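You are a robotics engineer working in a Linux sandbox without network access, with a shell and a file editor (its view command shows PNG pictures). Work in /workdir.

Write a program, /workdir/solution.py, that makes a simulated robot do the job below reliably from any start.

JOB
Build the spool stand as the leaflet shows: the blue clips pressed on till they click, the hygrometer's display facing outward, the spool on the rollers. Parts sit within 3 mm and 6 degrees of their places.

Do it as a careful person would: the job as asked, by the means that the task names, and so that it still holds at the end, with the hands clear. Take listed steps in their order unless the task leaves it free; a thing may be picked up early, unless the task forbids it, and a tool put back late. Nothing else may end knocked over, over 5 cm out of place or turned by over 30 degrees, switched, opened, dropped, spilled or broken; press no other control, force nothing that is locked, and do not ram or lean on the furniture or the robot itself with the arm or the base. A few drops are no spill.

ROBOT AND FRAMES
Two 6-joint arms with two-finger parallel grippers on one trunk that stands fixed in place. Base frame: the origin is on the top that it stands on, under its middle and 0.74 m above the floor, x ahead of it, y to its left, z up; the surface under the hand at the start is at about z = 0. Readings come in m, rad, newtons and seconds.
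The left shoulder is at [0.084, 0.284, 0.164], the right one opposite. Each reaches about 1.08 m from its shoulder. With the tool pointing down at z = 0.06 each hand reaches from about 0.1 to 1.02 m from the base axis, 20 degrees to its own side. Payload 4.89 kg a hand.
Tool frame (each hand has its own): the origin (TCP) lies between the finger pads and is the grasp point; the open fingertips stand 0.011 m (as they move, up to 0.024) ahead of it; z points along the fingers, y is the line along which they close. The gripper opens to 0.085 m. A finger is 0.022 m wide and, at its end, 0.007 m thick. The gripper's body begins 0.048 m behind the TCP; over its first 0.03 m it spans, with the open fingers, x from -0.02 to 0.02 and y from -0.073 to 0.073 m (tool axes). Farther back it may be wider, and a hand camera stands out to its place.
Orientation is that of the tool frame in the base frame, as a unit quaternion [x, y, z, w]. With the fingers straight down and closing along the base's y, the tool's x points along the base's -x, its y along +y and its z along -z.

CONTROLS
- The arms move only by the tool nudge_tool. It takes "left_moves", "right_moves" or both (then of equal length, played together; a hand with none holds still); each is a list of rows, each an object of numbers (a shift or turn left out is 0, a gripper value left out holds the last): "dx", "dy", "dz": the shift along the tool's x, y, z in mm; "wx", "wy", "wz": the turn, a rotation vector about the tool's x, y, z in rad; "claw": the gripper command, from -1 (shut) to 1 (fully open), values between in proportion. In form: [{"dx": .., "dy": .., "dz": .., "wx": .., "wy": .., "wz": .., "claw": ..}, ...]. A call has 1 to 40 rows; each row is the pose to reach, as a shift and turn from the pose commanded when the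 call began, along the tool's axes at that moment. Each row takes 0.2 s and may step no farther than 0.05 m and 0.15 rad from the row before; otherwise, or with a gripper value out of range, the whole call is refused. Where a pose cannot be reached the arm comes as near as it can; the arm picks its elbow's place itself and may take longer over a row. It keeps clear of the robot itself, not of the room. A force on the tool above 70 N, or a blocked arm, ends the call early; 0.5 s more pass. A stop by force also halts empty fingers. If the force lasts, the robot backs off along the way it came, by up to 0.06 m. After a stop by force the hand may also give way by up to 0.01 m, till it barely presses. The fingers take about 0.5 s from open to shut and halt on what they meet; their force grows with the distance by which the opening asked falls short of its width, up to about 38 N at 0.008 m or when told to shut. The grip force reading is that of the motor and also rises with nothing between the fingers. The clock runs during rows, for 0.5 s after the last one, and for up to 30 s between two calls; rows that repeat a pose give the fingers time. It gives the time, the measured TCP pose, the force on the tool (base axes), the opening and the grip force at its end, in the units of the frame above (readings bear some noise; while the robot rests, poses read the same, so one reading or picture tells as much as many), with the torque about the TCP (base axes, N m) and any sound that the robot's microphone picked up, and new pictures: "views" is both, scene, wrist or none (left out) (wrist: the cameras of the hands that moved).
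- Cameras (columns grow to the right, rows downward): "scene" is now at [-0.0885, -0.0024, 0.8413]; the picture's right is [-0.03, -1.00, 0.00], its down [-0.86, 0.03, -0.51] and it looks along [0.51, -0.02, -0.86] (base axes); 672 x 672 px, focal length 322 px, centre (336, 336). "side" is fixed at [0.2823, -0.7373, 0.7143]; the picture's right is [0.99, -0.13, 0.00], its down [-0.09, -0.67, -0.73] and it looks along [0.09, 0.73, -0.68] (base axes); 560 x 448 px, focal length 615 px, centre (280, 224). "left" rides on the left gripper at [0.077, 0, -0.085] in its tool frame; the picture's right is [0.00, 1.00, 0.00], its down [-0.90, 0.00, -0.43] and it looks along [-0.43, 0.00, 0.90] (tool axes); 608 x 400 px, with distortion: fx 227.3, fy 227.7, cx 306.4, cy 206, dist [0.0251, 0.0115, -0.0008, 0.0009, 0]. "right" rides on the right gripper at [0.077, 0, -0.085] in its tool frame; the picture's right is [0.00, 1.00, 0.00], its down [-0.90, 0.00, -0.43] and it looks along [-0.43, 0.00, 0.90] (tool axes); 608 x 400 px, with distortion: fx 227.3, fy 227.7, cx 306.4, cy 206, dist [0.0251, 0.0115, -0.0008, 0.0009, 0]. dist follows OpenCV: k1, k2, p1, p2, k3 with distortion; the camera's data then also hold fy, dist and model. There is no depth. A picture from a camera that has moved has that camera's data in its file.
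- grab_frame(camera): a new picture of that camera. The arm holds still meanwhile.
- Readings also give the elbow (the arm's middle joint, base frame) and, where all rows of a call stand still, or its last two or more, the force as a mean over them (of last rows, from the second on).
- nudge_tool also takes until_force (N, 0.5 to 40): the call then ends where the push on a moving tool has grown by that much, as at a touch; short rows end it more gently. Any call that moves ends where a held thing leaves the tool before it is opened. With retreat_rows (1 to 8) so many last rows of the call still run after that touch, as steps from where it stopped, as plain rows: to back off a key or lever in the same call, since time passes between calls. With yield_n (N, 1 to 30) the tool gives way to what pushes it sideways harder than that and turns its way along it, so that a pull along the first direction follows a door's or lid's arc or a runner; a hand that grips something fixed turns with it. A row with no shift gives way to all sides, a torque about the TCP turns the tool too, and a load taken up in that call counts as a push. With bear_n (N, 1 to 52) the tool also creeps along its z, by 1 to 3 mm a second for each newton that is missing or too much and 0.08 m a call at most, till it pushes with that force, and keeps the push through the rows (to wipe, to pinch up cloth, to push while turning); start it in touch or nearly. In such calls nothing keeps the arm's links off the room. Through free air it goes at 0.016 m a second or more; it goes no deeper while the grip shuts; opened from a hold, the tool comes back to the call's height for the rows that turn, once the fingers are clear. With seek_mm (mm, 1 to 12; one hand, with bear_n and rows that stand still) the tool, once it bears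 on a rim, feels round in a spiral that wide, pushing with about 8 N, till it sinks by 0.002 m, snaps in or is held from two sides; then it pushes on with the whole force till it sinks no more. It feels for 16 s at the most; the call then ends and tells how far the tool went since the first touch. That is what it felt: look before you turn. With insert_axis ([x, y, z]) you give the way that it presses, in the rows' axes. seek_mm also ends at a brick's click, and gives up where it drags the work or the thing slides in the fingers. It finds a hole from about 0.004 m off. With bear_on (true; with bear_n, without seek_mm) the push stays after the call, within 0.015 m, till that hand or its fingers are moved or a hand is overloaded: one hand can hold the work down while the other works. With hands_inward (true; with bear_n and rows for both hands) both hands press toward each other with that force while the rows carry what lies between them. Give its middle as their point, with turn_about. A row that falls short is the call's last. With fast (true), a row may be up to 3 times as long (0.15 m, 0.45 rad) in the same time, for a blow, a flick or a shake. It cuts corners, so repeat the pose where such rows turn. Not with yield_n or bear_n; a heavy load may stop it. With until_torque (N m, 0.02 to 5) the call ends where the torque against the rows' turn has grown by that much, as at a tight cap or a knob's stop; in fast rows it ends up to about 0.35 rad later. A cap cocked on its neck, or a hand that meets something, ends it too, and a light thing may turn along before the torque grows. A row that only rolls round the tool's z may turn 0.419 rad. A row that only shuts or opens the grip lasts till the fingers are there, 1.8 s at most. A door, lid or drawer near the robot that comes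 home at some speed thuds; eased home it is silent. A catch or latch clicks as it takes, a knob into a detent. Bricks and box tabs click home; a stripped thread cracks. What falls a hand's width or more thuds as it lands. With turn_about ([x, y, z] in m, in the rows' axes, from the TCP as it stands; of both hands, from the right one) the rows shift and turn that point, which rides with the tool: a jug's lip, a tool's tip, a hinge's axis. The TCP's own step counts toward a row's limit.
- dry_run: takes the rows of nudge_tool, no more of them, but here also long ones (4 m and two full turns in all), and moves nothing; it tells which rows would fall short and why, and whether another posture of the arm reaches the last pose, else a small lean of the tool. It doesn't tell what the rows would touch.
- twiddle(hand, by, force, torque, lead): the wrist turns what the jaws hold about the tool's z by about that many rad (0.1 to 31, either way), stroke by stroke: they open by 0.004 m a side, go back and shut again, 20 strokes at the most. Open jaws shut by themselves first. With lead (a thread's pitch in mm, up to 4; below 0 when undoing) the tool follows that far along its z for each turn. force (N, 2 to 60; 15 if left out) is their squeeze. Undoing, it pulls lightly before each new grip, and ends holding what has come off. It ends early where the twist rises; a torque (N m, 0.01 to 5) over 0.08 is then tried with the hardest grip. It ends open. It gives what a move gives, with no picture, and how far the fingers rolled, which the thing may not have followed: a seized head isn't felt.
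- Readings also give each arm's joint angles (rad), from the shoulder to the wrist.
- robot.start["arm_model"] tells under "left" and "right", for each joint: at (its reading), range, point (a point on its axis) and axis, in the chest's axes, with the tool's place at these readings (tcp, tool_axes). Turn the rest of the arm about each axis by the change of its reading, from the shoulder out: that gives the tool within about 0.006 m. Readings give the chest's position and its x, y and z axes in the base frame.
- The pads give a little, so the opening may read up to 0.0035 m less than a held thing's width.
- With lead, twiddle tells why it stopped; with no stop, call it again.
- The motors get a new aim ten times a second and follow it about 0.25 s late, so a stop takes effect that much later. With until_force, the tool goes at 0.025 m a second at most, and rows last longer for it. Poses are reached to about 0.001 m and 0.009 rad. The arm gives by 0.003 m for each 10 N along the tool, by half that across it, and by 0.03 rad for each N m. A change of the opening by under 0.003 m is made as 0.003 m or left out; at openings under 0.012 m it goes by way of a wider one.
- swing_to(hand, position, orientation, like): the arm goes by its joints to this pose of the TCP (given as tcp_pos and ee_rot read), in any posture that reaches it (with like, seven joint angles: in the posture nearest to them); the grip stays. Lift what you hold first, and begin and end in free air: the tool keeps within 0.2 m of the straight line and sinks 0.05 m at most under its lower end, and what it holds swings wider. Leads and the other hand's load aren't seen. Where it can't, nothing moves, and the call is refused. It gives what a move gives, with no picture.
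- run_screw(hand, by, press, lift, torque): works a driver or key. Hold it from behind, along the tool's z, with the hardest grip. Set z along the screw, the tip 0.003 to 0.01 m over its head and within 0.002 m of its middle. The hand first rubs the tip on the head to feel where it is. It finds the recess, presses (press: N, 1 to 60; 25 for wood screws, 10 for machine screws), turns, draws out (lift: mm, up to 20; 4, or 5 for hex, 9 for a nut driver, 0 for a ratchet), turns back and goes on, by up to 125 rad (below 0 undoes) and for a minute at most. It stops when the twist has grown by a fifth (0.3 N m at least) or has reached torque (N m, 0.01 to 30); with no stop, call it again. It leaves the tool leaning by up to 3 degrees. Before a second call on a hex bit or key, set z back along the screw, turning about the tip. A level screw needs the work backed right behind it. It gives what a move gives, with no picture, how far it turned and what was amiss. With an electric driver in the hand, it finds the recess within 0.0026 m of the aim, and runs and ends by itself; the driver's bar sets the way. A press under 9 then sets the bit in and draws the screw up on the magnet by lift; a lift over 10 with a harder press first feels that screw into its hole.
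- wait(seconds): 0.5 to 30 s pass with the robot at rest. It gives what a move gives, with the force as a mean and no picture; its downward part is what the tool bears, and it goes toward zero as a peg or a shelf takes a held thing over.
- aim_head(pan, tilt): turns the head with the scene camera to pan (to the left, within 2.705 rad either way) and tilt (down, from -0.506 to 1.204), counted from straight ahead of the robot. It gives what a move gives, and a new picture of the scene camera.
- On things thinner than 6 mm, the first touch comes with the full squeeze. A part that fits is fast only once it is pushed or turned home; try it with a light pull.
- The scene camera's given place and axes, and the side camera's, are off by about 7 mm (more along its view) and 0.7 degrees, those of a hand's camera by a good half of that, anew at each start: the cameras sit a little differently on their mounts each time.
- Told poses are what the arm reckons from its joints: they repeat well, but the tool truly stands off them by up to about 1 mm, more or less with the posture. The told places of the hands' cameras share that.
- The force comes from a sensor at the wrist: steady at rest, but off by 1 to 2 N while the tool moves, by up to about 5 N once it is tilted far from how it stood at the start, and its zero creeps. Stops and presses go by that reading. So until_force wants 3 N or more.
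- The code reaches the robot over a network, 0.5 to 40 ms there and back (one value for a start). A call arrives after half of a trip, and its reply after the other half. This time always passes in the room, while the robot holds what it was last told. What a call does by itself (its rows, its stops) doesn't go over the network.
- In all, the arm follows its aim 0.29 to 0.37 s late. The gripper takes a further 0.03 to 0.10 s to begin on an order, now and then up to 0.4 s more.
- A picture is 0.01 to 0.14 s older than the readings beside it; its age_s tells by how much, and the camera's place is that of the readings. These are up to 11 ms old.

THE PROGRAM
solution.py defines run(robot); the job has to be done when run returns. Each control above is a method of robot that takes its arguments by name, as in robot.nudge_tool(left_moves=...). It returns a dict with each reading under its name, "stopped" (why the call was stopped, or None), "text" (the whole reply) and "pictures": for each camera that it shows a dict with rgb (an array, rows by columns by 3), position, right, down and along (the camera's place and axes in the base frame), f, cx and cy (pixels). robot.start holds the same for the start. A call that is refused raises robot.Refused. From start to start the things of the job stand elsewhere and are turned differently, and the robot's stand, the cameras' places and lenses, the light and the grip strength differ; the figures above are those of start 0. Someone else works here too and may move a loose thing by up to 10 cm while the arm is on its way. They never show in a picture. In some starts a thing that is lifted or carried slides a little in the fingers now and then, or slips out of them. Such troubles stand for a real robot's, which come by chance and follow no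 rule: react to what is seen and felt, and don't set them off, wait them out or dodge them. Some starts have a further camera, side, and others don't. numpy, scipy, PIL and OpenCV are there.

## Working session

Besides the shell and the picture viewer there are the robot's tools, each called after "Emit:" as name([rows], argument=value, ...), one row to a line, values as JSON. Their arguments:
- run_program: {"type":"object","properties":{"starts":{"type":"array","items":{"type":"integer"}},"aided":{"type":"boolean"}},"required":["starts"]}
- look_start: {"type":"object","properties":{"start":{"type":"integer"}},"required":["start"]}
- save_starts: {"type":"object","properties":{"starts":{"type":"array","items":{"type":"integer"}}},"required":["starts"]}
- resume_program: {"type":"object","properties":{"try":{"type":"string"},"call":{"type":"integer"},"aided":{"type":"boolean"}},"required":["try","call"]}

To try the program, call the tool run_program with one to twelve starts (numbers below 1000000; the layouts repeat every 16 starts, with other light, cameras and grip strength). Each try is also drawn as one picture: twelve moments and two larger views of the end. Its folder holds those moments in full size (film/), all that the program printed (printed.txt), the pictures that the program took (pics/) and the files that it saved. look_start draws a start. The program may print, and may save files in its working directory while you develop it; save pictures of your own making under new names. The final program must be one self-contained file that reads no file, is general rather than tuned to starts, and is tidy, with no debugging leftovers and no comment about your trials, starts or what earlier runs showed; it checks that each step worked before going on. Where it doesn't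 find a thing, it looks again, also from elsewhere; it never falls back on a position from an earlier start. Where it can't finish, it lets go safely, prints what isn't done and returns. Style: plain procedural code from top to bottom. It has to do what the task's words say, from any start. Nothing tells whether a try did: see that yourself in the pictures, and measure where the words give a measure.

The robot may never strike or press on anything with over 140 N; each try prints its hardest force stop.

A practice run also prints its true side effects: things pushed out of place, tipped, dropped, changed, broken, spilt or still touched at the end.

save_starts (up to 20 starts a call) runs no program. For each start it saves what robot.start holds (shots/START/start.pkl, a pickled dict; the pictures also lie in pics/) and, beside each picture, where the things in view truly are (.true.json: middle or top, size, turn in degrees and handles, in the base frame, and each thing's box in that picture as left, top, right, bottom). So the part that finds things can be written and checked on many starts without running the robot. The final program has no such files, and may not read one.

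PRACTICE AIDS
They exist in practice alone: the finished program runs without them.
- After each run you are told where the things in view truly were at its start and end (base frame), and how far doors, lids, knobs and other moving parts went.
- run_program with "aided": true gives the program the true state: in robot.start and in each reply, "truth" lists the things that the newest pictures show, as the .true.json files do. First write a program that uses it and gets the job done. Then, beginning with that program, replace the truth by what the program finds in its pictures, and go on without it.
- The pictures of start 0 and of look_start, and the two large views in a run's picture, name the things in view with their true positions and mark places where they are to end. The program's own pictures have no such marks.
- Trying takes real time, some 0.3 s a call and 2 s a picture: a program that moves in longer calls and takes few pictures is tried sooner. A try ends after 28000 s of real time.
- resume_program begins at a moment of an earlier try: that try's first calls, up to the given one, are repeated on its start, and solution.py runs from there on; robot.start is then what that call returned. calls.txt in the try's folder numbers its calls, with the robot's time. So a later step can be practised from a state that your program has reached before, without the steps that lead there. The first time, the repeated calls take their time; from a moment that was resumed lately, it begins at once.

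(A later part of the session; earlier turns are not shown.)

```bash
cd /workdir && cat src/p0_head.py src/p1_shapes.py src/p2_arm.py
```

```text
"""Builds the spool stand of the leaflet: frames, rollers, clips, pod, hygrometer, eye, spool.

Lengths are in mm. A pose is a 4 x 4 matrix in the robot's base frame. Each part's own frame
has z up and x along the stand base, as the part sits in the finished stand.
"""
import itertools

import cv2
import numpy as np
from scipy.spatial.transform import Rotation

HANDS = ("left", "right")
SIDE = {"left": 1, "right": -1}
OTHER = {"left": "right", "right": "left"}
GOOD_FIT = 0.5
X, Y, Z = np.eye(3)
STATE = {}
THINGS = []


class Trouble(Exception):
    """A step cannot go on as planned."""


def require(condition, problem):
    if not condition:
        raise Trouble(problem)


# ---------------------------------------------------------------- poses

def pose(place=(0, 0, 0), turn=(0, 0, 0)):
    T = np.eye(4)
    T[:3, :3] = cv2.Rodrigues(np.array(turn, float))[0]
    T[:3, 3] = place
    return T


def spin(axis, degrees):
    return pose(turn=np.radians(degrees) * np.asarray(axis))


DOWN = spin(Y, 180)


def from_axes(place, y, z):
    T = pose(place)
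    T[:3, :3] = np.column_stack([np.cross(y, z), y, z])
    return T


def inv(T):
    back = np.eye(4)
    back[:3, :3] = T[:3, :3].T
    back[:3, 3] = -T[:3, :3].T @ T[:3, 3]
    return back


def apply(T, points):
    return np.asarray(points) @ T[:3, :3].T + T[:3, 3]


def rotvec(T):
    return Rotation.from_matrix(T[:3, :3]).as_rotvec()


def raised(T, height):
    return pose(Z * height) @ T


def unit(v):
    return v / (np.linalg.norm(v, axis=-1, keepdims=True) + 1e-12)


def aligned(T, axis, direction, pivot=(0, 0, 0)):
    """Turns T about a point of its own, by the shortest way, till an axis of its own has this direction."""
    now, point = T[:3, :3] @ axis, apply(T, pivot)
    return pose(point, unit(np.cross(now, direction)) * np.arccos(np.clip(now @ direction, -1, 1))) @ pose(-point) @ T


def between(A, B, share):
    step = inv(A) @ B
    return A @ pose(step[:3, 3] * share, rotvec(step) * share)


def distance(A, B):
    return np.linalg.norm(A[:3, 3] - B[:3, 3])


def angle(A, B):
    return np.degrees(np.linalg.norm(rotvec(inv(A) @ B)))


# ---------------------------------------------------------------- shapes

def prism(outline, y0, y1):
    """A convex piece: an outline in x and z, drawn out from y0 to y1."""
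    ring = np.insert(np.array(outline, float), 1, 0, axis=1)
    sides = unit(np.cross(np.roll(ring, -1, axis=0) - ring, Y))
    sides *= np.sign(sides[0] @ (ring[0] - ring.mean(0)))
    planes = np.vstack([np.column_stack([sides, -np.sum(sides * ring, 1)]), [0, -1, 0, y0], [0, 1, 0, -y1]])
    corners = np.vstack([ring + y0 * Y, ring + y1 * Y])
    return {"corners": corners, "planes": planes, "low": corners.min(0), "high": corners.max(0)}


def block(length, width, z0, z1):
    return prism([(-length / 2, z0), (length / 2, z0), (length / 2, z1), (-length / 2, z1)], -width / 2, width / 2)


def arc(radius, count, z=0, sweep=360):
    turns = np.radians(np.linspace(0, sweep, count, endpoint=sweep < 360))
    return list(zip(radius * np.cos(turns), z + radius * np.sin(turns)))


def depth_in(piece, points):
    """The points' signed distances from each face of a piece; all are negative inside it."""
    return points @ piece["planes"][:, :3].T + piece["planes"][:, 3]


def within(pieces, points):
    return np.any([depth_in(piece, points).max(1) < 0 for piece in pieces], axis=0)


def edge_samples(a, b, first, second, step):
    """Rows of point, direction and the normals of the two faces that meet in the edge from a to b."""
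    count = max(1, int(np.linalg.norm(b - a) / step))
    return [[a + (b - a) * (i + 0.5) / count, unit(b - a), first, second] for i in range(count)]


def outer_edges(pieces, step):
    rows = []
    for piece in pieces:
        near, far = np.split(piece["corners"], 2)
        sides = piece["planes"][:-2, :3]
        for i in range(len(near)):
            rows += edge_samples(near[i - 1], near[i], sides[i - 1], -Y, step)
            rows += edge_samples(far[i - 1], far[i], sides[i - 1], Y, step)
            rows += edge_samples(near[i], far[i], sides[i - 1], sides[i], step)
    rows = np.array(rows)
    point, _, first, second = rows.transpose(1, 0, 2)
    seam = within(pieces, point + 0.2 * first - 0.05 * second) | within(pieces, point + 0.2 * second - 0.05 * first)
    return rows[~seam]


def face_samples(pieces, low, high):
    """Rows of point and normal, spread over the outer faces."""
    points = np.random.default_rng(0).uniform(low, high, (500, 3))
    rows = []
    for piece in pieces:
        depth = depth_in(piece, points)
        normal = piece["planes"][depth.argmax(1), :3]
        spots = points - normal * depth.max(1)[:, None]
        rows.append(np.stack([spots, normal], 1)[(depth.max(1) < 0) & ~within(pieces, spots + 0.2 * normal)])
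    return np.vstack(rows)


def shape(pieces, colour=None, grain=2.5, panels=(), ups=(Z,), grips=(), **more):
    """Describes a kind of thing.

    grain is the step in which it is searched for. A panel (middle and two half sides) is a patch that stands
    out from its face. ups are its axes that may point up at rest. A grip is a closing axis, the width across
    it, the point that the pads should cover and a cost.
    """
    corners = np.vstack([piece["corners"] for piece in pieces])
    low, high = corners.min(0), corners.max(0)
    edges, patches = [outer_edges(pieces, grain * 0.7)], []
    for middle, u, v in np.array(panels, float):
        normal = unit(np.cross(u, v))
        loop = [middle + u + v, middle - u + v, middle - u - v, middle + u - v]
        edges += [edge_samples(loop[i - 1], loop[i], normal, normal, 2) for i in range(4) if more.get("sharp")]
        patches += [[middle + a * u + b * v, normal] for a in np.linspace(-0.85, 0.85, 7) for b in np.linspace(-0.85, 0.85, 7)]
    return dict(pieces=pieces, colour=colour, grain=grain, ups=ups, grips=grips, corners=corners, low=low, high=high,
                middle=(low + high) / 2, radius=np.linalg.norm(high - low) / 2, edges=np.vstack(edges),
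                faces=face_samples(pieces, low, high), patches=np.array(patches), **more)


def frame_pieces():
    lobes = ([(58, 38.5), (58, 49), (53, 54), (47.2, 54), (47.2, 38.5)],
             [(47.2, 38.5), (47.2, 48), (44.2, 44.7), (44.2, 38.5)],
             [(32.8, 38.5), (32.8, 48), (35.8, 44.7), (35.8, 38.5)],
             [(16, 38.5), (27, 54), (32.8, 54), (32.8, 38.5)])
    return [block(116, 8, 0, 38.5)] + [prism([(s * x, z) for x, z in lobe], -4, 4) for lobe in lobes for s in (1, -1)]


def turned_pieces(count, *steps):
    """Discs along y, given as radius, start and end, with their mirror images."""
    spans = {(radius, *sorted((s * a, s * b))) for radius, a, b in steps for s in (1, -1)}
    return [prism(arc(radius, count), a, b) for radius, a, b in sorted(spans)]


POCKETS = {"frame": [(0, 34, 116, 8), (0, -34, 116, 8)], "pod": [(-96, 0, 28, 52)],
           "hygrometer": [(91, -30, 48, 14)], "eye": [(96, 24, 12, 20)]}
ALL_UPS = (Z, Y, X, -Z, -Y, -X)
KINDS = {
    "leaflet": shape([prism([(-96, 0), (96, 0), (39, 265)], -210, 210)], "white", 9),
    "board": shape([block(204, 232, 0, 16)]),
    "eye rest": shape([block(50, 50, 0, 14)]),
    "spool rest": shape([block(112, 72, 0, 20)]),
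    "base": shape([block(240.6, 96.6, 0, 16)], "grey", 5, sharp=True, shade=-1,
                  panels=[((x, y, 16), (a / 2 + 0.25, 0, 0), (0, b / 2 + 0.25, 0)) for row in POCKETS.values() for x, y, a, b in row]),
    "frame": shape(frame_pieces(), "orange", ups=ALL_UPS, stands=6, grips=[(Y, 8, (0, 0, 27), 0), (Z, 38.5, (0, 0, 19.25), 20)]),
    "roller": shape(turned_pieces(24, (10.25, -25, 25), (12, 25, 29), (3.6, 29, 37.4)), "white", round=True, stands=14,
                    grips=[(X, 20.5, (0, 0, 0), 0)]),
    "clip": shape([block(22, 12, 0, 12), block(14, 7, -7, 0)], "blue", 1.5, ups=(Y, Z, X, -Z, -Y, -X),
                  grips=[(X, 22, (0, 0, 6), 0), (Y, 12, (0, 0, 6), 3)]),
    "pod": shape([block(28, 52, 0, 44)], "green", 3, ups=ALL_UPS, shade=1,
                 panels=[((s * 14, 0, 26.5), (0, s * 22, 0), (0, 0, 13.5)) for s in (1, -1)]
                 + [((0, s * 26, 26.5), (-s * 9.5, 0, 0), (0, 0, 13.5)) for s in (1, -1)],
                 grips=[(X, 28, (0, 0, 28), 0), (Y, 52, (0, 0, 28), 3), (Z, 44, (0, 0, 22), 3)]),
    "hygrometer": shape([block(48, 14, 0, 38)], "black", ups=ALL_UPS, sharp=True, shade=1,
                        panels=[((0, -7, 23.7), (19.6, 0, 0), (0, 0, 10.3))],
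                        grips=[(Y, 14, (0, 0, 26), 0), (X, 48, (0, 0, 26), 3), (Z, 38, (0, 0, 19), 3)]),
    "eye": shape([prism([(-10, 0), (10, 0)] + arc(10, 11, 58, 180), -6, 6)], "yellow", ups=(Z, Y, X, -Y, -X), stands=6,
                 grips=[(X, 20, (0, 0, 44), 0), (Y, 12, (0, 0, 44), 6)]),
    "spool": shape(turned_pieces(40, (58, -19, 19), (70, 19, 22)), "spool", 6, round=True, stands=14,
                   grips=[(Y, 44, (0, 0, 48), 0)]),
}

# The leaflet's steps: a kind of part, its place on the base, and how far above that place it begins to enter.
STEPS = ([("frame", pose((0, y, 6)), 10) for y in (34, -34)]
         + [("roller", pose((x, 0, 48)), 22) for x in (40, -40)]
         + [("clip", pose((x, y, 60)), 7) for y in (34, -34) for x in (40, -40)]
         + [("pod", pose((-96, 0, 6)), 10), ("hygrometer", pose((91, -30, 6)), 10),
            ("eye", pose((96, 24, 6)) @ spin(Z, 90), 10), ("spool", pose((0, 0, 117.6)), 10)])


def middle_of(kind, T):
    return apply(T, KINDS[kind]["middle"])


def floor_of(kind, T):
    return apply(T, KINDS[kind]["corners"])[:, 2].min()


def resting(kind, up, yaw, spot, floor=0):
    T = spin(Z, yaw) @ (DOWN if up[2] < 0 else aligned(np.eye(4), up, Z))
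    return pose((*(spot[:2] - middle_of(kind, T)[:2]), floor - floor_of(kind, T))) @ T


def about_middle(kind, turn):
    middle = KINDS[kind]["middle"]
    return pose(middle) @ turn @ pose(-middle)


def twins(kind, T):
    """The poses in which the part is the same as at T."""
    return [T] if kind == "hygrometer" else [T, T @ spin(Z, 180)]


def top_up(kind, T):
    """Rolls a round part's frame about its axis till its z is highest."""
    return T @ pose(turn=np.arctan2(T[2, 0], T[2, 2]) * Y) if KINDS[kind].get("round") else T


def add_thing(kind, T=None):
    THINGS.append({"kind": kind, "pose": T, "seat": None, "hand": None, "number": len(THINGS)})
    return THINGS[-1]


def things(kind):
    return [thing for thing in THINGS if thing["kind"] == kind]


def others(*skip):
    """The things whose places are known, but for those given."""
    return [thing for thing in THINGS if thing["pose"] is not None and not any(thing is one for one in skip)]


def set_pose(thing, T):
    """Notes a thing's pose; the parts that are seated on the base go with it."""
    thing["pose"] = T
    for part in THINGS:
        if thing["kind"] == "base" and part["seat"] is not None:
            part["pose"] = None if T is None else T @ part["seat"]


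# ---------------------------------------------------------------- arms

UPPER_ARM, FOREARM, SHOULDER_OFFSET, WRIST_OFFSET, WRIST_LINK, TOOL_LENGTH = 425, 392, 138, 134, 100, 242
CAMERA_PLACE = np.array([77.0, 0.0, -85.0])
CAMERA_AXIS = unit(np.array([-0.43, 0.0, 0.903]))


def read_arms(start):
    """Takes each arm's foot and joint ranges from the start's arm model."""
    for hand in HANDS:
        model = start["arm_model"][hand]
        foot = np.array(start["chest position"]) + np.array(model["point"][0]) @ np.array(start["chest axes"])
        STATE["foot", hand] = 1000 * foot
        STATE["range", hand] = np.delete(np.array(model["range"]), 2, axis=0) + [0.08, -0.08]
        STATE["mount", hand], STATE["offset", hand], STATE["load", hand] = np.eye(4), np.zeros(3), None
    note(start)
    for hand in HANDS:
        STATE["aim", hand] = STATE["tool", hand]


def note(reply):
    """Keeps the readings of a reply."""
    for hand in HANDS:
        place = 1000 * np.array(reply[hand + "_tcp_pos"]) + STATE["offset", hand]
        STATE["tool", hand] = pose(place, Rotation.from_quat(reply[hand + "_ee_rot"]).as_rotvec())
        STATE["gap", hand] = 1000 * reply[hand + "_finger_gap"]
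        STATE["force", hand] = np.array(reply[hand + "_force"])
        STATE["joints", hand] = np.delete(reply[hand + "_joint angles"], 2)
        if STATE["load", hand]:
            STATE["load", hand]["part"]["pose"] = STATE["tool", hand] @ STATE["load", hand]["held"]


def joints_for(hand, T):
    """The six joint angles that put the tool at T with the elbow up, or None."""
    s = SIDE[hand]
    wrist = T[:3, 3] - TOOL_LENGTH * T[:3, 2] - STATE["foot", hand]
    radius = np.hypot(wrist[0], wrist[1])
    if radius < WRIST_OFFSET + 15:
        return None
    heading = np.arctan2(wrist[1], wrist[0]) + s * np.arcsin(WRIST_OFFSET / radius)
    R = pose(turn=-heading * Z)[:3, :3] @ T[:3, :3]
    roll = np.arccos(np.clip(-s * R[1, 2], -1, 1))
    pitch = np.arctan2(-R[0, 2], -R[2, 2])
    ahead = np.sqrt(radius ** 2 - WRIST_OFFSET ** 2) - WRIST_LINK * np.cos(pitch)
    up = wrist[2] + WRIST_LINK * np.sin(pitch)
    bend = (ahead ** 2 + up ** 2 - UPPER_ARM ** 2 - FOREARM ** 2) / (2 * UPPER_ARM * FOREARM)
    if abs(bend) > 0.96 or np.sin(roll) < 0.3:
        return None
    elbow = np.arccos(bend)
    shoulder = np.arctan2(ahead, up) - np.arctan2(FOREARM * np.sin(elbow), UPPER_ARM + FOREARM * np.cos(elbow))
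    tool_x = (pose(turn=pitch * Y) @ pose(turn=s * roll * X))[:3, :3].T @ R[:, 0]
    q = np.array([-s * heading, shoulder, elbow, shoulder + elbow - pitch, roll, np.arctan2(tool_x[2], -tool_x[0])])
    limits = STATE["range", hand]
    return q if np.all((q > limits[:, 0]) & (q < limits[:, 1])) else None


def links(hand, q):
    """The frames of shoulder, upper arm, forearm, wrist and tool at joint angles q."""
    s = SIDE[hand]
    shoulder = pose(STATE["foot", hand], -s * q[0] * Z)
    upper = shoulder @ pose(turn=q[1] * Y)
    fore = upper @ pose(UPPER_ARM * Z, q[2] * Y)
    wrist = fore @ pose(FOREARM * Z, -q[3] * Y)
    flange = wrist @ pose((WRIST_LINK, -s * WRIST_OFFSET, 0), s * q[4] * X) @ pose(turn=q[5] * Y)
    return shoulder, upper, fore, wrist, flange @ from_axes(-s * TOOL_LENGTH * Y, -s * Z, -s * Y)


def tool_at(hand, q):
    return links(hand, q)[-1]


def beads(a, b, radius):
    """Spheres (x, y, z, radius) that fill the capsule from a to b."""
    a, b = np.array(a, float), np.array(b, float)
    share = np.linspace(0, 1, 2 + int(np.linalg.norm(b - a) / (0.6 * radius)))[:, None]
    return np.column_stack([a + share * (b - a), np.full(len(share), radius)])


def moved(T, spheres):
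    return np.column_stack([apply(T, spheres[:, :3]), spheres[:, 3]])


def link_spheres(s):
    side = -s * Y
    return (np.vstack([beads(-164 * Z, -90 * Z, 72), beads(-90 * Z, 10 * Z, 62), beads(0 * Z, 155 * side, 62)]),
            np.vstack([beads(SHOULDER_OFFSET * side, SHOULDER_OFFSET * side + UPPER_ARM * Z, 54),
                       beads(UPPER_ARM * Z, 150 * side + UPPER_ARM * Z, 62)]),
            np.vstack([beads(7 * side, 7 * side + FOREARM * Z, 44), beads(FOREARM * Z - 15 * side, FOREARM * Z + 90 * side, 42)]),
            beads(WRIST_OFFSET * side - 30 * X, WRIST_OFFSET * side + 70 * X, 42),
            beads(-(TOOL_LENGTH + 25) * Z, -150 * Z, 42))


LINK_SPHERES = {hand: link_spheres(SIDE[hand]) for hand in HANDS}
HAND_SPHERES = np.vstack([beads(-150 * Z, -105 * Z, 40), beads((-18, -25, -82), (-18, 25, -82), 18),
                          beads((18, -25, -82), (18, 25, -82), 18), beads((0, -20, -69), (0, 20, -69), 21),
                          beads((82, -6, -95), (82, 6, -95), 27), beads((40, 0, -125), (75, 0, -110), 22)])
POLE = np.vstack([beads((-25, 0, 0), (-25, 0, 30), 55), beads((-25, 0, 60), (-190, 0, 850), 25)])


def tip_depth(gap):
    """How far the fingertips stand ahead of the TCP at this opening."""
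    return np.sqrt(57 ** 2 - (gap / 2 - 5.3) ** 2) - 32.3


def finger_spheres(gap):
    key = "fingers", round(gap)
    if key not in STATE:
        tip, half = tip_depth(gap), gap / 2
        pad = [(x, y, z, 0.3) for x in np.linspace(-10.7, 10.7, 7) for y in (0.3, 3.5, 6.7) for z in (-0.3, -3, -6, -10, -15, -21, -28, -37)]
        one = np.vstack([pad, beads((0, 7, -11), (0, 9, -36), 5), beads((-6, 12, -44), (6, 12, -44), 9),
                         beads((-11, 28, -48), (11, 28, -48), 9)]) + [0, half, tip, 0]
        for x in (-10, 10):
            one = np.vstack([one, beads((x, half + 28, tip - 50), (x, 55, -80), 10), beads((x, half + 11, tip - 48), (x, 16, -75), 9)])
        STATE[key] = np.vstack([one, one * [1, -1, 1, 1]])
    return STATE[key]


def arm_spheres(hand, q):
    """One array of spheres for each link, from the foot to the gripper's body and camera."""
    frames = links(hand, q)
    return [moved(T, spheres) for T, spheres in zip(frames, LINK_SPHERES[hand])] + [moved(frames[-1], HAND_SPHERES)]


def sphere_gap(a, b):
    square = (a[:, :3] ** 2).sum(1)[:, None] + (b[:, :3] ** 2).sum(1) - 2 * a[:, :3] @ b[:, :3].T
    return (np.sqrt(np.maximum(square, 0)) - a[:, 3:] - b[:, 3]).min()
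```

```bash
cd /workdir && cat src/p3_move.py src/p5_look.py
```

```text
# ---------------------------------------------------------------- room to move

FAR, WALL, OPEN = 40, 740, 85


def box_gap(box, points):
    return np.linalg.norm(np.maximum(np.maximum(box["low"] - points, points - box["high"]), 0), axis=1)


def gap_to(kind, T, spheres):
    """The least distance from the spheres to a thing at T, FAR at the most."""
    local = apply(inv(T), spheres[:, :3])
    near = box_gap(KINDS[kind], local) - spheres[:, 3] < FAR
    local, radii = local[near], spheres[near, 3]
    return min([FAR] + [(np.maximum(depth_in(piece, local).max(1), box_gap(piece, local)) - radii).min()
                        for piece in KINDS[kind]["pieces"] if near.any()])


def room(hand, T, fingers, idle, obstacles):
    """With the tool at T: the gaps to the things, to the table and to the robot itself, all below 0 if out of reach.

    fingers are spheres in the tool's frame, and idle are the joint angles of the other arm.
    """
    q = joints_for(hand, T)
    if q is None:
        return np.full(3, -99.0)
    shoulder, upper, fore, wrist, flange, body = arm_spheres(hand, q)
    fingers = moved(T, fingers)
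    end = np.vstack([flange, body, fingers[fingers[:, 3] > 8], fingers[::25]])
    key = "idle", hand, *np.round(idle, 2)
    if key not in STATE:
        STATE[key] = np.vstack([POLE] + arm_spheres(OTHER[hand], idle))
    robot = min(sphere_gap(np.vstack([wrist, end]), np.vstack([shoulder, upper])), sphere_gap(body, fore),
                sphere_gap(np.vstack([upper, fore, wrist, end]), STATE[key]))
    spheres = np.vstack([np.vstack([upper, fore, wrist, flange]) + [0, 0, 0, 10], body + [0, 0, 0, 4], fingers])
    near = min([WALL - (spheres[:, 0] + spheres[:, 3]).max(), FAR] + [gap_to(one["kind"], one["pose"], spheres) for one in obstacles])
    return np.array([near, (spheres[:, 2] - spheres[:, 3]).min(), robot - 16])


def room_now(hand, T, gap):
    """The room at T for the hand with what it holds, the other arm being where it is."""
    load, spheres = STATE["load", hand], finger_spheres(gap)
    if load:
        points = KINDS[load["part"]["kind"]]["edges"][::4, 0]
        spheres = np.vstack([spheres, moved(load["held"], np.column_stack([points, np.ones(len(points))]))])
    return room(hand, T, spheres, STATE["joints", OTHER[hand]], others(load and load["part"]))


# ---------------------------------------------------------------- moving

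def rows_for(hand, poses, gap=None):
    """The poses as shifts and turns from the commanded pose; the turns run on past a half turn."""
    rows, last = [], np.zeros(3)
    for T in poses:
        step = inv(STATE["aim", hand]) @ T
        turn = rotvec(step)
        last = min((turn, turn - 2 * np.pi * unit(turn)), key=lambda choice: np.linalg.norm(choice - last))
        rows.append(dict(zip(("dx", "dy", "dz", "wx", "wy", "wz"), map(float, [*step[:3, 3], *last]))))
        if gap is not None:
            rows[-1]["claw"] = float(np.clip(2 * gap / OPEN - 1, -1, 1))
    return {hand + "_moves": rows}


def send(hand, poses, gap=None, pressing=False, **options):
    """One call that moves a hand through the poses. It keeps track of the commanded pose and of the load."""
    reply = STATE["robot"].nudge_tool(**rows_for(hand, poses, gap), **options)
    note(reply)
    tool, load = STATE["tool", hand], STATE["load", hand]
    aim = min(poses, key=lambda T: distance(T, tool) + angle(T, tool)) if reply["stopped"] else poses[-1]
    lead = inv(tool) @ aim
    STATE["aim", hand] = aim if pressing and not reply["stopped"] else tool @ pose(lead[:3, 3].clip(-0.55, 0.55), rotvec(lead).clip(-0.005, 0.005))
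    if load and STATE["gap", hand] < load["width"] - 5:
        STATE["load", hand] = None
        lose(load["part"])
        raise Trouble(f"the {load['part']['kind']} left the fingers")
    return reply


def lose(thing):
    thing["last"], thing["seat"] = middle_of(thing["kind"], thing["pose"]), None
    set_pose(thing, None)


def straight(A, B, step=35):
    count = int(np.ceil(max(distance(A, B) / step, angle(A, B) / 7)))
    return [between(A, B, (i + 1) / count) for i in range(count)]


def sweep(hand, A, B):
    """The poses on the way from A to B by the joints, or None."""
    a, b = joints_for(hand, A), joints_for(hand, B)
    if a is None or b is None:
        return None
    rough = [tool_at(hand, q) for q in np.linspace(a, b, 9)]
    count = int(np.ceil(8 * max(max(distance(*pair) / 35, angle(*pair) / 7) for pair in zip(rough, rough[1:]))))
    return [tool_at(hand, q) for q in np.linspace(a, b, count + 1)[1:]]


def follow(hand, poses, gap=None, **options):
    """Moves through the poses and comes to rest. Tells whether the hand got through unhindered."""
    poses = poses + [poses[-1] if poses else STATE["aim", hand]] * 2
    while poses:
        count = len(list(itertools.takewhile(lambda T: angle(STATE["aim", hand], T) < 100, poses[:40])))
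        if send(hand, poses[:count], gap, **options)["stopped"] or distance(STATE["tool", hand], poses[count - 1]) > 8:
            return False
        poses = poses[count:]
    return True


def slide(hand, T, step=12, gap=None, **options):
    return follow(hand, straight(STATE["aim", hand], T, step), gap, **options)


def set_gap(hand, gap):
    send(hand, [STATE["aim", hand]] * 3, gap)


def reachable(hand, poses):
    """Asks the robot whether its arm can pass through the poses."""
    fewer = poses[::-1 - len(poses) // 40][::-1]
    try:
        return not poses or "fall short" not in STATE["robot"].dry_run(**rows_for(hand, fewer))["text"]
    except STATE["robot"].Refused:
        return False


def ways_to(hand, A, B):
    """Paths from A to B, the plainest first, each as its rise, its crossing and its descent."""
    if distance(A, B) < 60 and angle(A, B) < 25:
        yield straight(A, B, 15), [], []
    rng = np.random.default_rng(0)
    middles = [[]] + [[pose((rng.uniform(300, 520), SIDE[hand] * rng.uniform(-50, 450), rng.uniform(220, 420)))
                       @ spin(Z, rng.uniform(-120, 120)) @ DOWN] for _ in range(25)]
    for middle in middles:
        for height in (0, 120, 160, 200, 250, 320) if not middle else (0, 160, 260):
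            stops = [raised(A, max(0, height - A[2, 3]))] + middle + [raised(B, max(0, height - B[2, 3]))]
            legs = [sweep(hand, *pair) for pair in zip(stops, stops[1:])]
            if None not in legs:
                yield straight(A, stops[0], 25), sum(legs, []), straight(stops[-1], B, 25)


def travel(hand, T, gap=None):
    """Takes the hand to T by a clear path that crosses above the small things. Tells whether there was one."""
    start, width = STATE["aim", hand], STATE["gap", hand] if gap is None else gap
    ends = np.minimum(room_now(hand, start, width), room_now(hand, T, width))
    need = np.minimum(ends - 1, [12, 10, 6])
    above = np.maximum(need, [need[0], 80 if distance(start, T) > 60 else 0, need[2]])
    for rise, crossing, descent in ways_to(hand, start, T):
        if (all(np.all(room_now(hand, U, width) >= above) for U in crossing[2:-2][::-1])
                and all(np.all(room_now(hand, U, width) >= need) for U in rise + crossing[:2] + crossing[2:][-2:] + descent)
                and reachable(hand, rise + crossing + descent)):
            require(follow(hand, rise + crossing + descent, gap), f"the {hand} hand was held up on its way")
            return True
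    return False


def parked(hand, choice=0):
    """Where an idle hand waits: out to the side, or high up ahead."""
    s = SIDE[hand]
    return [pose((250, s * 760, 330)) @ spin(Z, s * 80) @ DOWN, pose((470, s * 330, 480)) @ DOWN][choice]


def take_turn(hand, choice=0):
    """Gets the other hand out of this one's way."""
    idle = OTHER[hand]
    if distance(STATE["tool", idle], parked(idle, choice)) > 10:
        if choice:
            take_turn(idle)
        require(travel(idle, parked(idle, choice), OPEN), f"the {idle} hand cannot get out of the way")


# ---------------------------------------------------------------- looking

def look(hand):
    return view_of(hand, STATE["robot"].grab_frame(camera=hand)["pictures"][hand])


def viewpoints(hand, spot, reach, earlier):
    """Tool poses from which the camera sees the spot freely, unlike the earlier views, the handiest first."""
    options = []
    for heading, slant, roll, farther in itertools.product(range(0, 360, 30), (25, 40), (0, -60, 60), (1, 1.3, 1.8)):
        towards = spin(Z, heading) @ spin(Y, -slant) @ DOWN @ spin(Z, roll)
        T = pose(spot) @ towards @ pose(-reach * farther * Z) @ inv(aligned(pose(CAMERA_PLACE), Z, CAMERA_AXIS))
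        q = joints_for(hand, T)
        if q is not None:
            alike = sum(max(0, towards[:3, 2] @ unit(spot - camera(view)[:3, 3]) - 0.72) for view in earlier)
            options.append((0.5 * abs(q - STATE["joints", hand]).max() + 25 * alike + abs(roll) / 50 + 5 * farther, T))
    for _, T in sorted(options, key=lambda option: option[0]):
        eye = apply(T, CAMERA_PLACE)
        arms = np.vstack(arm_spheres(hand, joints_for(hand, T))[:3] + arm_spheres(OTHER[hand], STATE["joints", OTHER[hand]]))
        tall = [one for one in others() if np.linalg.norm(middle_of(one["kind"], one["pose"]) - spot) > 25 and one["kind"] != "base"]
        if (np.all(room_now(hand, T, STATE["gap", hand] if STATE["load", hand] else OPEN) > [22, 40, 8])
                and sphere_gap(beads(eye, spot, 20), arms) > 0
                and not any(hidden(eye, spot[None] + 5 * Z, one["kind"], one["pose"])[0] for one in tall)):
            yield T


def look_at(hand, spots, reach=165):
    """A picture of each spot, each from another side."""
    views = []
    for spot in spots:
        choices = itertools.islice(viewpoints(hand, spot, reach, views), 3)
        if any(travel(hand, T, None if STATE["load", hand] else OPEN) for T in choices):
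            views.append(look(hand))
    return views


def hand_for(spot):
    """The hand that looks at a spot: the one on its side, or near the middle the one that is out already."""
    out = [hand for hand in HANDS if abs(STATE["tool", hand][1, 3]) < 600 and SIDE[hand] * spot[1] > -150]
    hand = out[0] if len(out) == 1 else "left" if spot[1] > 0 else "right"
    take_turn(hand)
    return hand


def overview(hand, round_):
    """Pictures of the hand's half of the table from high up; each round takes them from other places."""
    take_turn(hand)
    views, s = [], SIDE[hand]
    for x, y, yaw in ((380, 400, -80), (330, 250, -130), (400, 40, 0), (430, 300, 0), (320, 150, 130)):
        T = pose((x + 25 * (round_ % 3), s * (y + 40 * (round_ % 2)), 300)) @ spin(Z, s * (yaw + 35 * (round_ % 4))) @ DOWN
        if np.all(room_now(hand, T, OPEN) > 5) and travel(hand, T, OPEN):
            views.append(look(hand))
    return views


def calibrate(hand, base):
    """Finds how the hand's camera is mounted from pictures of the base's pockets."""
    take_turn(hand)
    first = not any(("calibrated", one) in STATE for one in HANDS)
    spots = [apply(base["pose"], (x, 0, 16)) for x in (0, -50, 50)]
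    views = look_at(hand, spots, 230) + look_at(hand, spots, 160)
    T = base["pose"]
    for reaches in ((12, 8, 5), (5, 3, 2), (2, 1.5, 1.5)):
        T = right_way_round(base, T, views)
        T = refine(base, T, views, (10, 10, 0.01, 0.01, 0.01, 5) if first else (0.5, 0.5, 0.01, 0.01, 0.01, 1), reaches, calibrate=True)
    if len(views) < 5 or min(agreement(base, T, [view]) for view in views) < GOOD_FIT:
        STATE["mount", hand], STATE["offset", hand] = np.eye(4), np.zeros(3)
        return None
    STATE["calibrated", hand] = True
    set_pose(base, T)
    set_gap(hand, OPEN)
    return views


def find_all(wanted, views):
    """Finds things as they are laid out at the start, and takes more pictures while any is missing."""
    for round_ in range(1, 5):
        for thing in wanted:
            kind = KINDS[thing["kind"]]
            if thing["pose"] is None and not detect(thing, views, kind["ups"][:1], [kind.get("stands", 0)]) and round_ > 1:
                detect(thing, views, kind["ups"], range(0, 21, 4))
        missing = [thing["kind"] for thing in wanted if thing["pose"] is None]
        if not missing:
            return
        views[:] = overview("left", round_) + overview("right", round_)
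    raise Trouble("could not find: " + ", ".join(missing))


def survey():
    """Finds everything on the table and calibrates both hand cameras on the way."""
    views = overview("left", 0) + overview("right", 0)
    find_all([add_thing(kind) for kind in ("leaflet", "spool", "base")], views)
    base = things("base")[0]
    for hand in ("right", "left"):
        for round_ in range(1, 4):
            if calibrate(hand, base):
                break
            lose(base)
            views[:] = overview("left", round_) + overview("right", round_)
            find_all([base], views)
        require(("calibrated", hand) in STATE, f"the {hand} camera could not be calibrated on the base")
    for thing in things("leaflet") + things("spool"):
        set_pose(thing, settle(thing, thing["pose"], views))
    find_all([add_thing(kind) for kind, _, _ in STEPS[:-1]], views)
```

```bash
cd /workdir && cat src/p4_vision.py
```

```text
# ---------------------------------------------------------------- pictures

def view_of(hand, picture):
    """A hand camera's picture without distortion, with its colours as compared with the wood of the table."""
    lens = np.array([[picture["f"], 0, picture["cx"]], [0, picture["fy"], picture["cy"]], [0, 0, 1]])
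    height, width = picture["rgb"].shape[:2]
    across, down = cv2.initUndistortRectifyMap(lens, np.array(picture["dist"], float), None, lens, (width, height), cv2.CV_32FC1)
    rgb = cv2.remap(picture["rgb"].astype(np.float32), across, down, cv2.INTER_CUBIC).clip(0, 255)
    turn = Rotation.from_matrix(np.column_stack([picture["right"], picture["down"], picture["along"]])).as_rotvec()
    view = {"hand": hand, "told": pose(1000 * np.array(picture["position"]), turn), "focal": lens.diagonal()[:2], "centre": lens[:2, 2],
            "rgb": cv2.GaussianBlur(rgb, (0, 0), 0.5), "free": (across > 1) & (down > 1) & (across < width - 2) & (down < height - 2)}
    view["free"] &= ~robot_mask(view)
    red, green, blue = np.log(cv2.GaussianBlur(rgb, (0, 0), 0.8) + 4).transpose(2, 0, 1)
    tones = np.dstack([red - green, blue - green, (red + green + blue) / 3])
    if ("wood", hand) not in STATE:
        table = pixels(view, np.mgrid[100:500:8, -500:500:8, 0:1].reshape(3, -1).T)
        STATE["wood", hand] = np.median(sample(tones, table[in_sight(view, table)]), axis=0)
    view["tones"] = tones - STATE["wood", hand].astype(np.float32)
    return view


def camera(view):
    return pose(STATE["offset", view["hand"]]) @ view["told"] @ STATE["mount", view["hand"]]


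def pixels(view, points):
    local = apply(inv(camera(view)), points)
    return local[..., :2] / np.maximum(local[..., 2:], 1) * view["focal"] + view["centre"]


def sample(image, spots):
    """The image's values at these pixels, zero outside it."""
    flat = np.clip(spots.reshape(-1, 2), -9, 9999).astype(np.float32)
    padded = np.pad(flat, ((0, 256 - len(flat) % 256), (0, 0))).reshape(-1, 256, 2)
    values = cv2.remap(np.asarray(image, np.float32), padded, None, cv2.INTER_LINEAR)
    return values.reshape(-1, *image.shape[2:])[:len(flat)].reshape(spots.shape[:-1] + image.shape[2:])


def in_sight(view, spots):
    return sample(view["free"], spots) > 0.99


def outline_mask(view, clouds, grow):
    """The pixels that the convex hulls of these point clouds cover."""
    mask = np.zeros(view["free"].shape, np.uint8)
    for cloud in clouds:
        ahead = apply(inv(camera(view)), cloud)[:, 2]
        if ahead.max() > 20:
            a, b = cloud[ahead > 10, None], cloud[None, ahead <= 10]
            share = (ahead[ahead > 10, None] - 10) / (ahead[ahead > 10, None] - ahead[None, ahead <= 10])
            seen = np.vstack([a[:, 0], (a + share[..., None] * (b - a)).reshape(-1, 3)])
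            cv2.fillConvexPoly(mask, cv2.convexHull(pixels(view, seen).round().astype(np.int32)), 1)
    return cv2.dilate(mask, np.ones((2 * grow + 1,) * 2, np.uint8)) > 0


def robot_mask(view):
    """The pixels that show the hand's own fingers, the arms or the pole."""
    hand = view["hand"]
    half, tip = STATE["gap", hand] / 2, tip_depth(STATE["gap", hand])
    boxes = [[((-38, 38), (-45, 45), (-100, -70))], [((-20, 20), (-20, 20), (-100, -50))],
             [((-11, 11), (half, half + 7), (tip - 38, tip))],
             [((-8, 8), (half, half + 11), (tip - 8, tip - 7)), ((-14, 14), (half + 2, half + 33), (tip - 50, tip - 44))],
             [((-20, 20), (half + 1, half + 32), (tip - 56, tip - 46)), ((-20, 20), (6, 72), (-90, -70))]]
    clouds = [np.array([corner for box in group for corner in itertools.product(*box)]) for group in boxes]
    clouds = [apply(STATE["tool", hand], cloud * [1, s, 1]) for cloud in clouds for s in (1, -1)]
    ball = unit(np.array([way for way in itertools.product((-1, 0, 1), repeat=3) if any(way)]))
    body = np.vstack([POLE] + arm_spheres(hand, STATE["joints", hand])[:3] + arm_spheres(OTHER[hand], STATE["joints", OTHER[hand]]))
    clouds += [sphere[:3] + ball * (sphere[3] + 8) for sphere in body[::2]]
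    return outline_mask(view, clouds, 2 if ("calibrated", hand) in STATE else 7)


def colour_map(view, colour):
    """How well each pixel has this colour, from 0 to 1."""
    if colour not in view:
        red, blue, light = view["tones"].transpose(2, 0, 1)
        pale = np.minimum(0.3 * blue - 0.45 * red - 0.075, 0.3 - 0.5 * np.hypot(red + 0.15, blue - 0.27))
        margin = {"blue": np.minimum(blue - 0.5, -0.3 - red) * 2,
                  "orange": np.minimum(red - 0.33, 0.1 - blue) * 3,
                  "green": np.minimum(-0.22 - red, -0.5 * red - 0.15 - blue) * 3,
                  "yellow": np.minimum(-0.38 - blue, 0.3 - abs(red)) * 3,
                  "black": np.minimum(-0.62 - light, 2 * pale + 0.2) * 2,
                  "grey": np.minimum(pale * 8, light + 1.2),
                  "white": np.minimum(pale * 8 + np.clip(light, 0, 1), (light + 0.45) * 2),
                  "spool": np.maximum(np.minimum(pale * 8, (light + 0.45) * 2), np.minimum(blue - 0.5, red + 0.15) * 3)}[colour]
        view[colour] = np.clip(margin + 0.5, 0, 1)
    return view[colour]


def hidden(eye, points, kind, T):
    """Which of the points a thing at T hides from the eye."""
    eye, rays = apply(inv(T), eye), apply(inv(T), points) - apply(inv(T), eye)
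    lengths = np.linalg.norm(rays, axis=1)
    to_middle = KINDS[kind]["middle"] - eye
    near = np.flatnonzero(np.linalg.norm(np.cross(rays, to_middle), axis=1) < KINDS[kind]["radius"] * lengths)
    result = np.zeros(len(points), bool)
    for piece in KINDS[kind]["pieces"] if len(near) else ():
        slope = rays[near] @ piece["planes"][:, :3].T + 1e-9
        meets = -(depth_in(piece, eye) + 0.05) / slope
        enters, leaves = np.where(slope < 0, meets, 0).max(1), np.where(slope > 0, meets, 9).min(1)
        result[near] |= (enters < leaves) & (enters < 1 - 0.4 / lengths[near])
    return result


def visible(view, thing, T, points):
    """Which of these points of a thing at T the picture shows."""
    eye = camera(view)[:3, 3]
    shown = in_sight(view, pixels(view, points))
    for kind, U in [(thing["kind"], T)] + [(other["kind"], other["pose"]) for other in blockers(thing)]:
        shown[shown] = ~hidden(eye, points[shown], kind, U)
    return shown


def blockers(thing):
    return [other for other in others(thing) if other["kind"] != "leaflet"]


def face_pixels(view, thing, T, rows):
    """The pixels of those of a thing's face samples that the picture shows."""
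    points, normals = apply(T, rows[:, 0]), rows[:, 1] @ T[:3, :3].T
    points = points[np.sum(unit(camera(view)[:3, 3] - points) * normals, 1) > 0.25]
    return pixels(view, points[visible(view, thing, T, points)])


# ---------------------------------------------------------------- fitting shapes to pictures

def find_edges(view, thing, T, reach):
    """Looks across each edge of a thing at T for the edge in the picture.

    Gives the edges' points, their normals in the picture, how far off they were found, the weight of
    each find and whether it belongs to the outline. A long reach goes by the thing's colour alone.
    """
    kind = KINDS[thing["kind"]]
    point, way, first, second = (kind["edges"] @ T[:3, :3].T).transpose(1, 0, 2)
    point = point + T[:3, 3]
    sight = camera(view)[:3, 3] - point
    a, b, bend = np.sum(sight * first, 1) > 0, np.sum(sight * second, 1) > 0, np.sum(first * second, 1)
    outline = (a != b) | (a & (bend > 0.9999))
    use = a != b if reach > 3 else outline | (a & b & (bend < 0.8))
    use[use] = visible(view, thing, T, point[use])
    point, spot = point[use], pixels(view, point[use])
    along = unit(pixels(view, point + 0.1 * way[use]) - spot)
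    normal = along[:, ::-1] * [1, -1]
    outward = pixels(view, point + 0.1 * (first + second)[use]) - spot
    normal *= np.where(np.sum(normal * outward, 1) < 0, -1, 1)[:, None]
    offsets = np.arange(-reach - 1, reach + 1.01, 0.25)
    image = 60 * colour_map(view, kind["colour"])[..., None].repeat(3, 2) if reach > 3 else view["rgb"]
    lines = spot[:, None] + offsets[:, None] * normal[:, None]
    profile = np.mean([sample(image, lines + side * along[:, None]) for side in (-1, 0, 1)], axis=0)
    change = profile[:, :-4] - profile[:, 4:]
    slope = np.maximum(change[..., 0], 0) if reach > 3 else np.linalg.norm(change, axis=2)
    slope *= in_sight(view, lines[:, 2:-2])
    left, here, right, offsets = slope[:, :-2], slope[:, 1:-1], slope[:, 2:], offsets[3:-3]
    peaks = here * ((here >= left) & (here >= right) & (left > 0) & (right > 0))
    best = np.arange(len(point)), np.argmax(peaks * np.exp(-0.5 * (offsets / reach) ** 2), axis=1)
    shift = offsets[best[1]] + 0.125 * np.clip((left - right)[best] / np.minimum((left - 2 * here + right)[best], -1e-6), -1, 1)
    return point, normal, shift, np.clip((peaks[best] - 4) / 14, 0, 1), outline[use]


def edge_equations(view, thing, T, reach, pivot):
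    """Each edge's offset in pixels, its weight, and its change with the thing's pose and the hand's calibration."""
    point, normal, shift, weight, _ = find_edges(view, thing, T, reach)
    C = camera(view)
    local = apply(inv(C), point)
    normal = normal * view["focal"]
    pull = np.column_stack([normal, -np.sum(normal * local[:, :2], 1) / local[:, 2]]) / local[:, 2:]
    world = pull @ C[:3, :3].T
    axes = pivot[:3, :3]
    slopes = np.hstack([world @ axes, np.cross(point - pivot[:3, 3], world) @ axes, -pull, -np.cross(local, pull), -world])
    return shift, weight, slopes


def refine(thing, T, views, freedom, reaches=(3, 2, 1.5), axes=np.eye(3), calibrate=False):
    """Moves T till the thing's edges lie on those of the pictures.

    freedom is how far it may be off along and about the axes, in mm and degrees. With calibrate, the
    mount of the views' camera and the offset of its hand's readings are fitted too.
    """
    spread = np.array([*freedom, *([4, 4, 4, 0.6, 0.6, 0.6, 1.5, 1.5, 1.5] if calibrate else [1e-5] * 9)], float)
    spread[[3, 4, 5, 9, 10, 11]] *= np.pi / 180
    total = np.zeros(15)
    for reach in reaches:
        pivot = pose(middle_of(thing["kind"], T))
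        pivot[:3, :3] = axes
        shift, weight, slopes = (np.concatenate(part) for part in zip(*[edge_equations(view, thing, T, reach, pivot) for view in views]))
        step, slopes = np.zeros(15), slopes * spread
        for scale in (1, 0.5, 0.3, 0.25, 0.25):
            trust = weight / (1 + ((shift - slopes @ step) / (scale * reach)) ** 2) * (0.3 if reach <= 3 else 0.1)
            step = np.linalg.solve(slopes.T @ (slopes * trust[:, None]) + np.eye(15), slopes.T @ (trust * shift) - total)
        total += step
        step = step * spread
        T = pivot @ pose(step[:3], step[3:6]) @ inv(pivot) @ T
        if calibrate:
            hand = views[0]["hand"]
            STATE["mount", hand] = STATE["mount", hand] @ pose(step[6:9], step[9:12])
            STATE["offset", hand] = STATE["offset", hand] + step[12:]
    return T


def agreement(thing, T, views):
    """How well the pictures bear out a thing at T, from 0 to 1, by its colour and by its outline."""
    kind = KINDS[thing["kind"]]
    colours, edges = [], []
    for view in views:
        colours += list(sample(colour_map(view, kind["colour"]), face_pixels(view, thing, T, kind["faces"])))
        reach, slack = (2, 1.2) if ("calibrated", view["hand"]) in STATE else (8, 6)
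        _, _, shift, weight, outline = find_edges(view, thing, T, reach)
        edges += list((np.minimum(2 * weight, 1) * np.exp(-(shift / slack) ** 2))[outline])
    return min(1, sum(colours) / (len(colours) + 3) / 0.7) * sum(edges) / (len(edges) + 3)


def right_way_round(thing, T, views):
    """Of the poses that share T's outline, the one whose panels lie where the pictures show them."""
    kind = KINDS[thing["kind"]]
    if "shade" not in kind:
        return T
    flips = [spin(Z, 180)] if thing["kind"] == "base" else [spin(axis, 180) for axis in (X, Y, Z)]
    choices = [T] + [T @ about_middle(thing["kind"], flip) for flip in flips]
    scores = np.zeros(len(choices))
    scores[0] = 2
    for view in views:
        red = kind["shade"] * np.log(view["rgb"][..., 0] + 4)
        body = sample(red, face_pixels(view, thing, T, kind["faces"]))
        for i, U in enumerate(choices if len(body) > 10 else ()):
            patches = sample(red, face_pixels(view, thing, U, kind["patches"]))
            scores[i] += np.clip(patches - np.percentile(body, 35) - 0.3, -0.3, 0.3).sum()
    return choices[scores.argmax()]


def settle(thing, T, views):
    """Fits a rough pose to the pictures, and levels it if the thing lies about flat."""
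    name = thing["kind"]
    T = top_up(name, refine(thing, T, views, (15, 15, 8, 10, 10, 15), (8, 5, 3, 2)))
    up = max(ALL_UPS, key=lambda axis: T[2, :3] @ axis)
    if T[2, :3] @ up < np.cos(np.radians(2 + 130 / KINDS[name]["radius"])):
        return top_up(name, refine(thing, T, views, (5, 5, 5, 8, 8, 8)))
    T = aligned(T, up, Z, KINDS[name]["middle"])
    on_table = floor_of(name, T) < 2.5
    T = raised(T, -floor_of(name, T)) if on_table else T
    return refine(thing, T, views, (5, 5, 0.05 if on_table else 3, 0.01, 0.01, 8))


def evidence(view, thing):
    """For each pixel, 1 where it speaks for the thing, -1 where against, and 0 where it cannot tell."""
    colour = KINDS[thing["kind"]]["colour"]
    votes = (2 * colour_map(view, colour) - 1) * view["free"]
    pale = ("white", "grey", "black", "spool")
    for other in others(thing):
        kind = KINDS[other["kind"]]
        alike = kind["colour"] == colour or other["kind"] in ("leaflet", "spool") or (kind["colour"] in pale and colour in pale)
        if kind["colour"] and (other["kind"], colour) not in (("base", "black"), ("base", "white")):
            covered = outline_mask(view, [apply(other["pose"], piece["corners"]) for piece in kind["pieces"]], 2)
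            votes[covered & (alike | (votes < 0) & (other["kind"] != "base"))] = 0
    return votes


def occupancy(views, votes, points):
    """How much the pictures together speak for each point being filled by the thing."""
    total, count = 0, 0.7
    for view, image in zip(views, votes):
        values = sample(image, pixels(view, points))
        total, count = total + values, count + abs(values)
    return total / count


def rough_poses(thing, views, votes, spot, ups, floors):
    """The resting poses near a spot that fill the thing's colour best."""
    name = thing["kind"]
    kind, grain = KINDS[name], KINDS[name]["grain"]
    point, _, first, second = kind["edges"][np.sum(kind["edges"][:, 2] * kind["edges"][:, 3], 1) < 0.8].transpose(1, 0, 2)
    chosen = np.linspace(0, len(point) - 1, 90).astype(int)
    inner, outer = (point - 0.6 * grain * (first + second))[chosen], (point + 1.2 * grain * (first + second))[chosen]
    half = int(kind["radius"] / grain) + 15
    top = max(floors) + max(abs(up) @ (kind["high"] - kind["low"]) for up in ups)
    cells = np.mgrid[-half:half + 1, -half:half + 1, -3:int(top / grain) + 5].transpose(1, 2, 3, 0)
    origin = np.array([spot[0], spot[1], 0])
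    volume = occupancy(views, votes, origin + grain * cells).ravel()
    strides = np.array([cells.shape[1] * cells.shape[2], cells.shape[2], 1])
    shifts = np.array(list(itertools.product(range(-12, 13), range(-12, 13), {round(floor / grain) for floor in floors})))
    starts = ((shifts - cells[0, 0, 0]) @ strides)[:, None]
    found = []
    for up, yaw in itertools.product(ups, range(0, 360, 10 if kind["radius"] < 50 else 6)):
        T = resting(name, up, yaw, np.zeros(2))
        score = [volume[starts + (apply(T, cloud) / grain).round().astype(int) @ strides].mean(1) for cloud in (inner, outer)]
        score = score[0] - 0.6 * score[1]
        found.append((score.max(), pose(origin + grain * shifts[score.argmax()]) @ T))
    best = []
    for _, T in sorted(found, key=lambda entry: -entry[0]):
        if len(best) < 2 + len(ups) and all(unlike(name, T, U) > 2.5 * grain for U in best):
            best.append(T)
    return best


def unlike(kind, A, B):
    """How far the outlines of a thing at A and at B lie apart."""
    a, b = apply(A, KINDS[kind]["corners"]), apply(B, KINDS[kind]["corners"])
    return np.linalg.norm(a[:, None] - b, axis=2).min(1).max()


def best_pose(thing, views, guesses):
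    """Settles each guess and gives the best pose with its agreement."""
    poses = [right_way_round(thing, settle(thing, T, views), views) for T in guesses]
    poses = [settle(thing, T, views) if thing["kind"] == "base" else T for T in poses]
    scores = [agreement(thing, T, views) for T in poses]
    return poses[np.argmax(scores)], max(scores)


def likely_spots(thing, views, votes, heights):
    """The middles of the patches over the table where the pictures agree on the thing's colour, best first."""
    grain = max(3, KINDS[thing["kind"]]["grain"])
    cells = np.mgrid[-60:WALL:grain, -650:650:grain, 0:1].transpose(1, 2, 3, 0)[:, :, 0]
    heat = np.max([cv2.GaussianBlur(occupancy(views, votes, cells + Z * height), (0, 0), 0.8) for height in heights], axis=0)
    count, labels = cv2.connectedComponents((heat > 0.15).astype(np.uint8))
    patches = sorted((labels == i for i in range(1, count)), key=lambda patch: -(heat[patch] ** 3).sum())
    return [np.average(cells[patch], axis=0, weights=heat[patch]) for patch in patches[:5]]


def detect(thing, views, ups, floors):
    """Searches the pictures for the thing in these resting poses and notes its pose if it is there."""
    name = thing["kind"]
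    votes = [evidence(view, thing) for view in views]
    heights = {floor + abs(up) @ (KINDS[name]["high"] - KINDS[name]["low"]) / 2 for up in ups for floor in (min(floors), max(floors))}
    found = []
    for spot in likely_spots(thing, views, votes, heights):
        showing = [i for i, view in enumerate(views) if in_sight(view, pixels(view, spot))]
        showing = sorted(showing, key=lambda i: np.linalg.norm(camera(views[i])[:3, 3] - spot))[:5]
        if len(showing) > 1:
            near = [views[i] for i in showing]
            found.append(best_pose(thing, near, rough_poses(thing, near, [votes[i] for i in showing], spot, ups, floors)))
    T, score = max(found, key=lambda entry: entry[1], default=(None, 0))
    if score > GOOD_FIT:
        set_pose(thing, T)
    return score > GOOD_FIT
```

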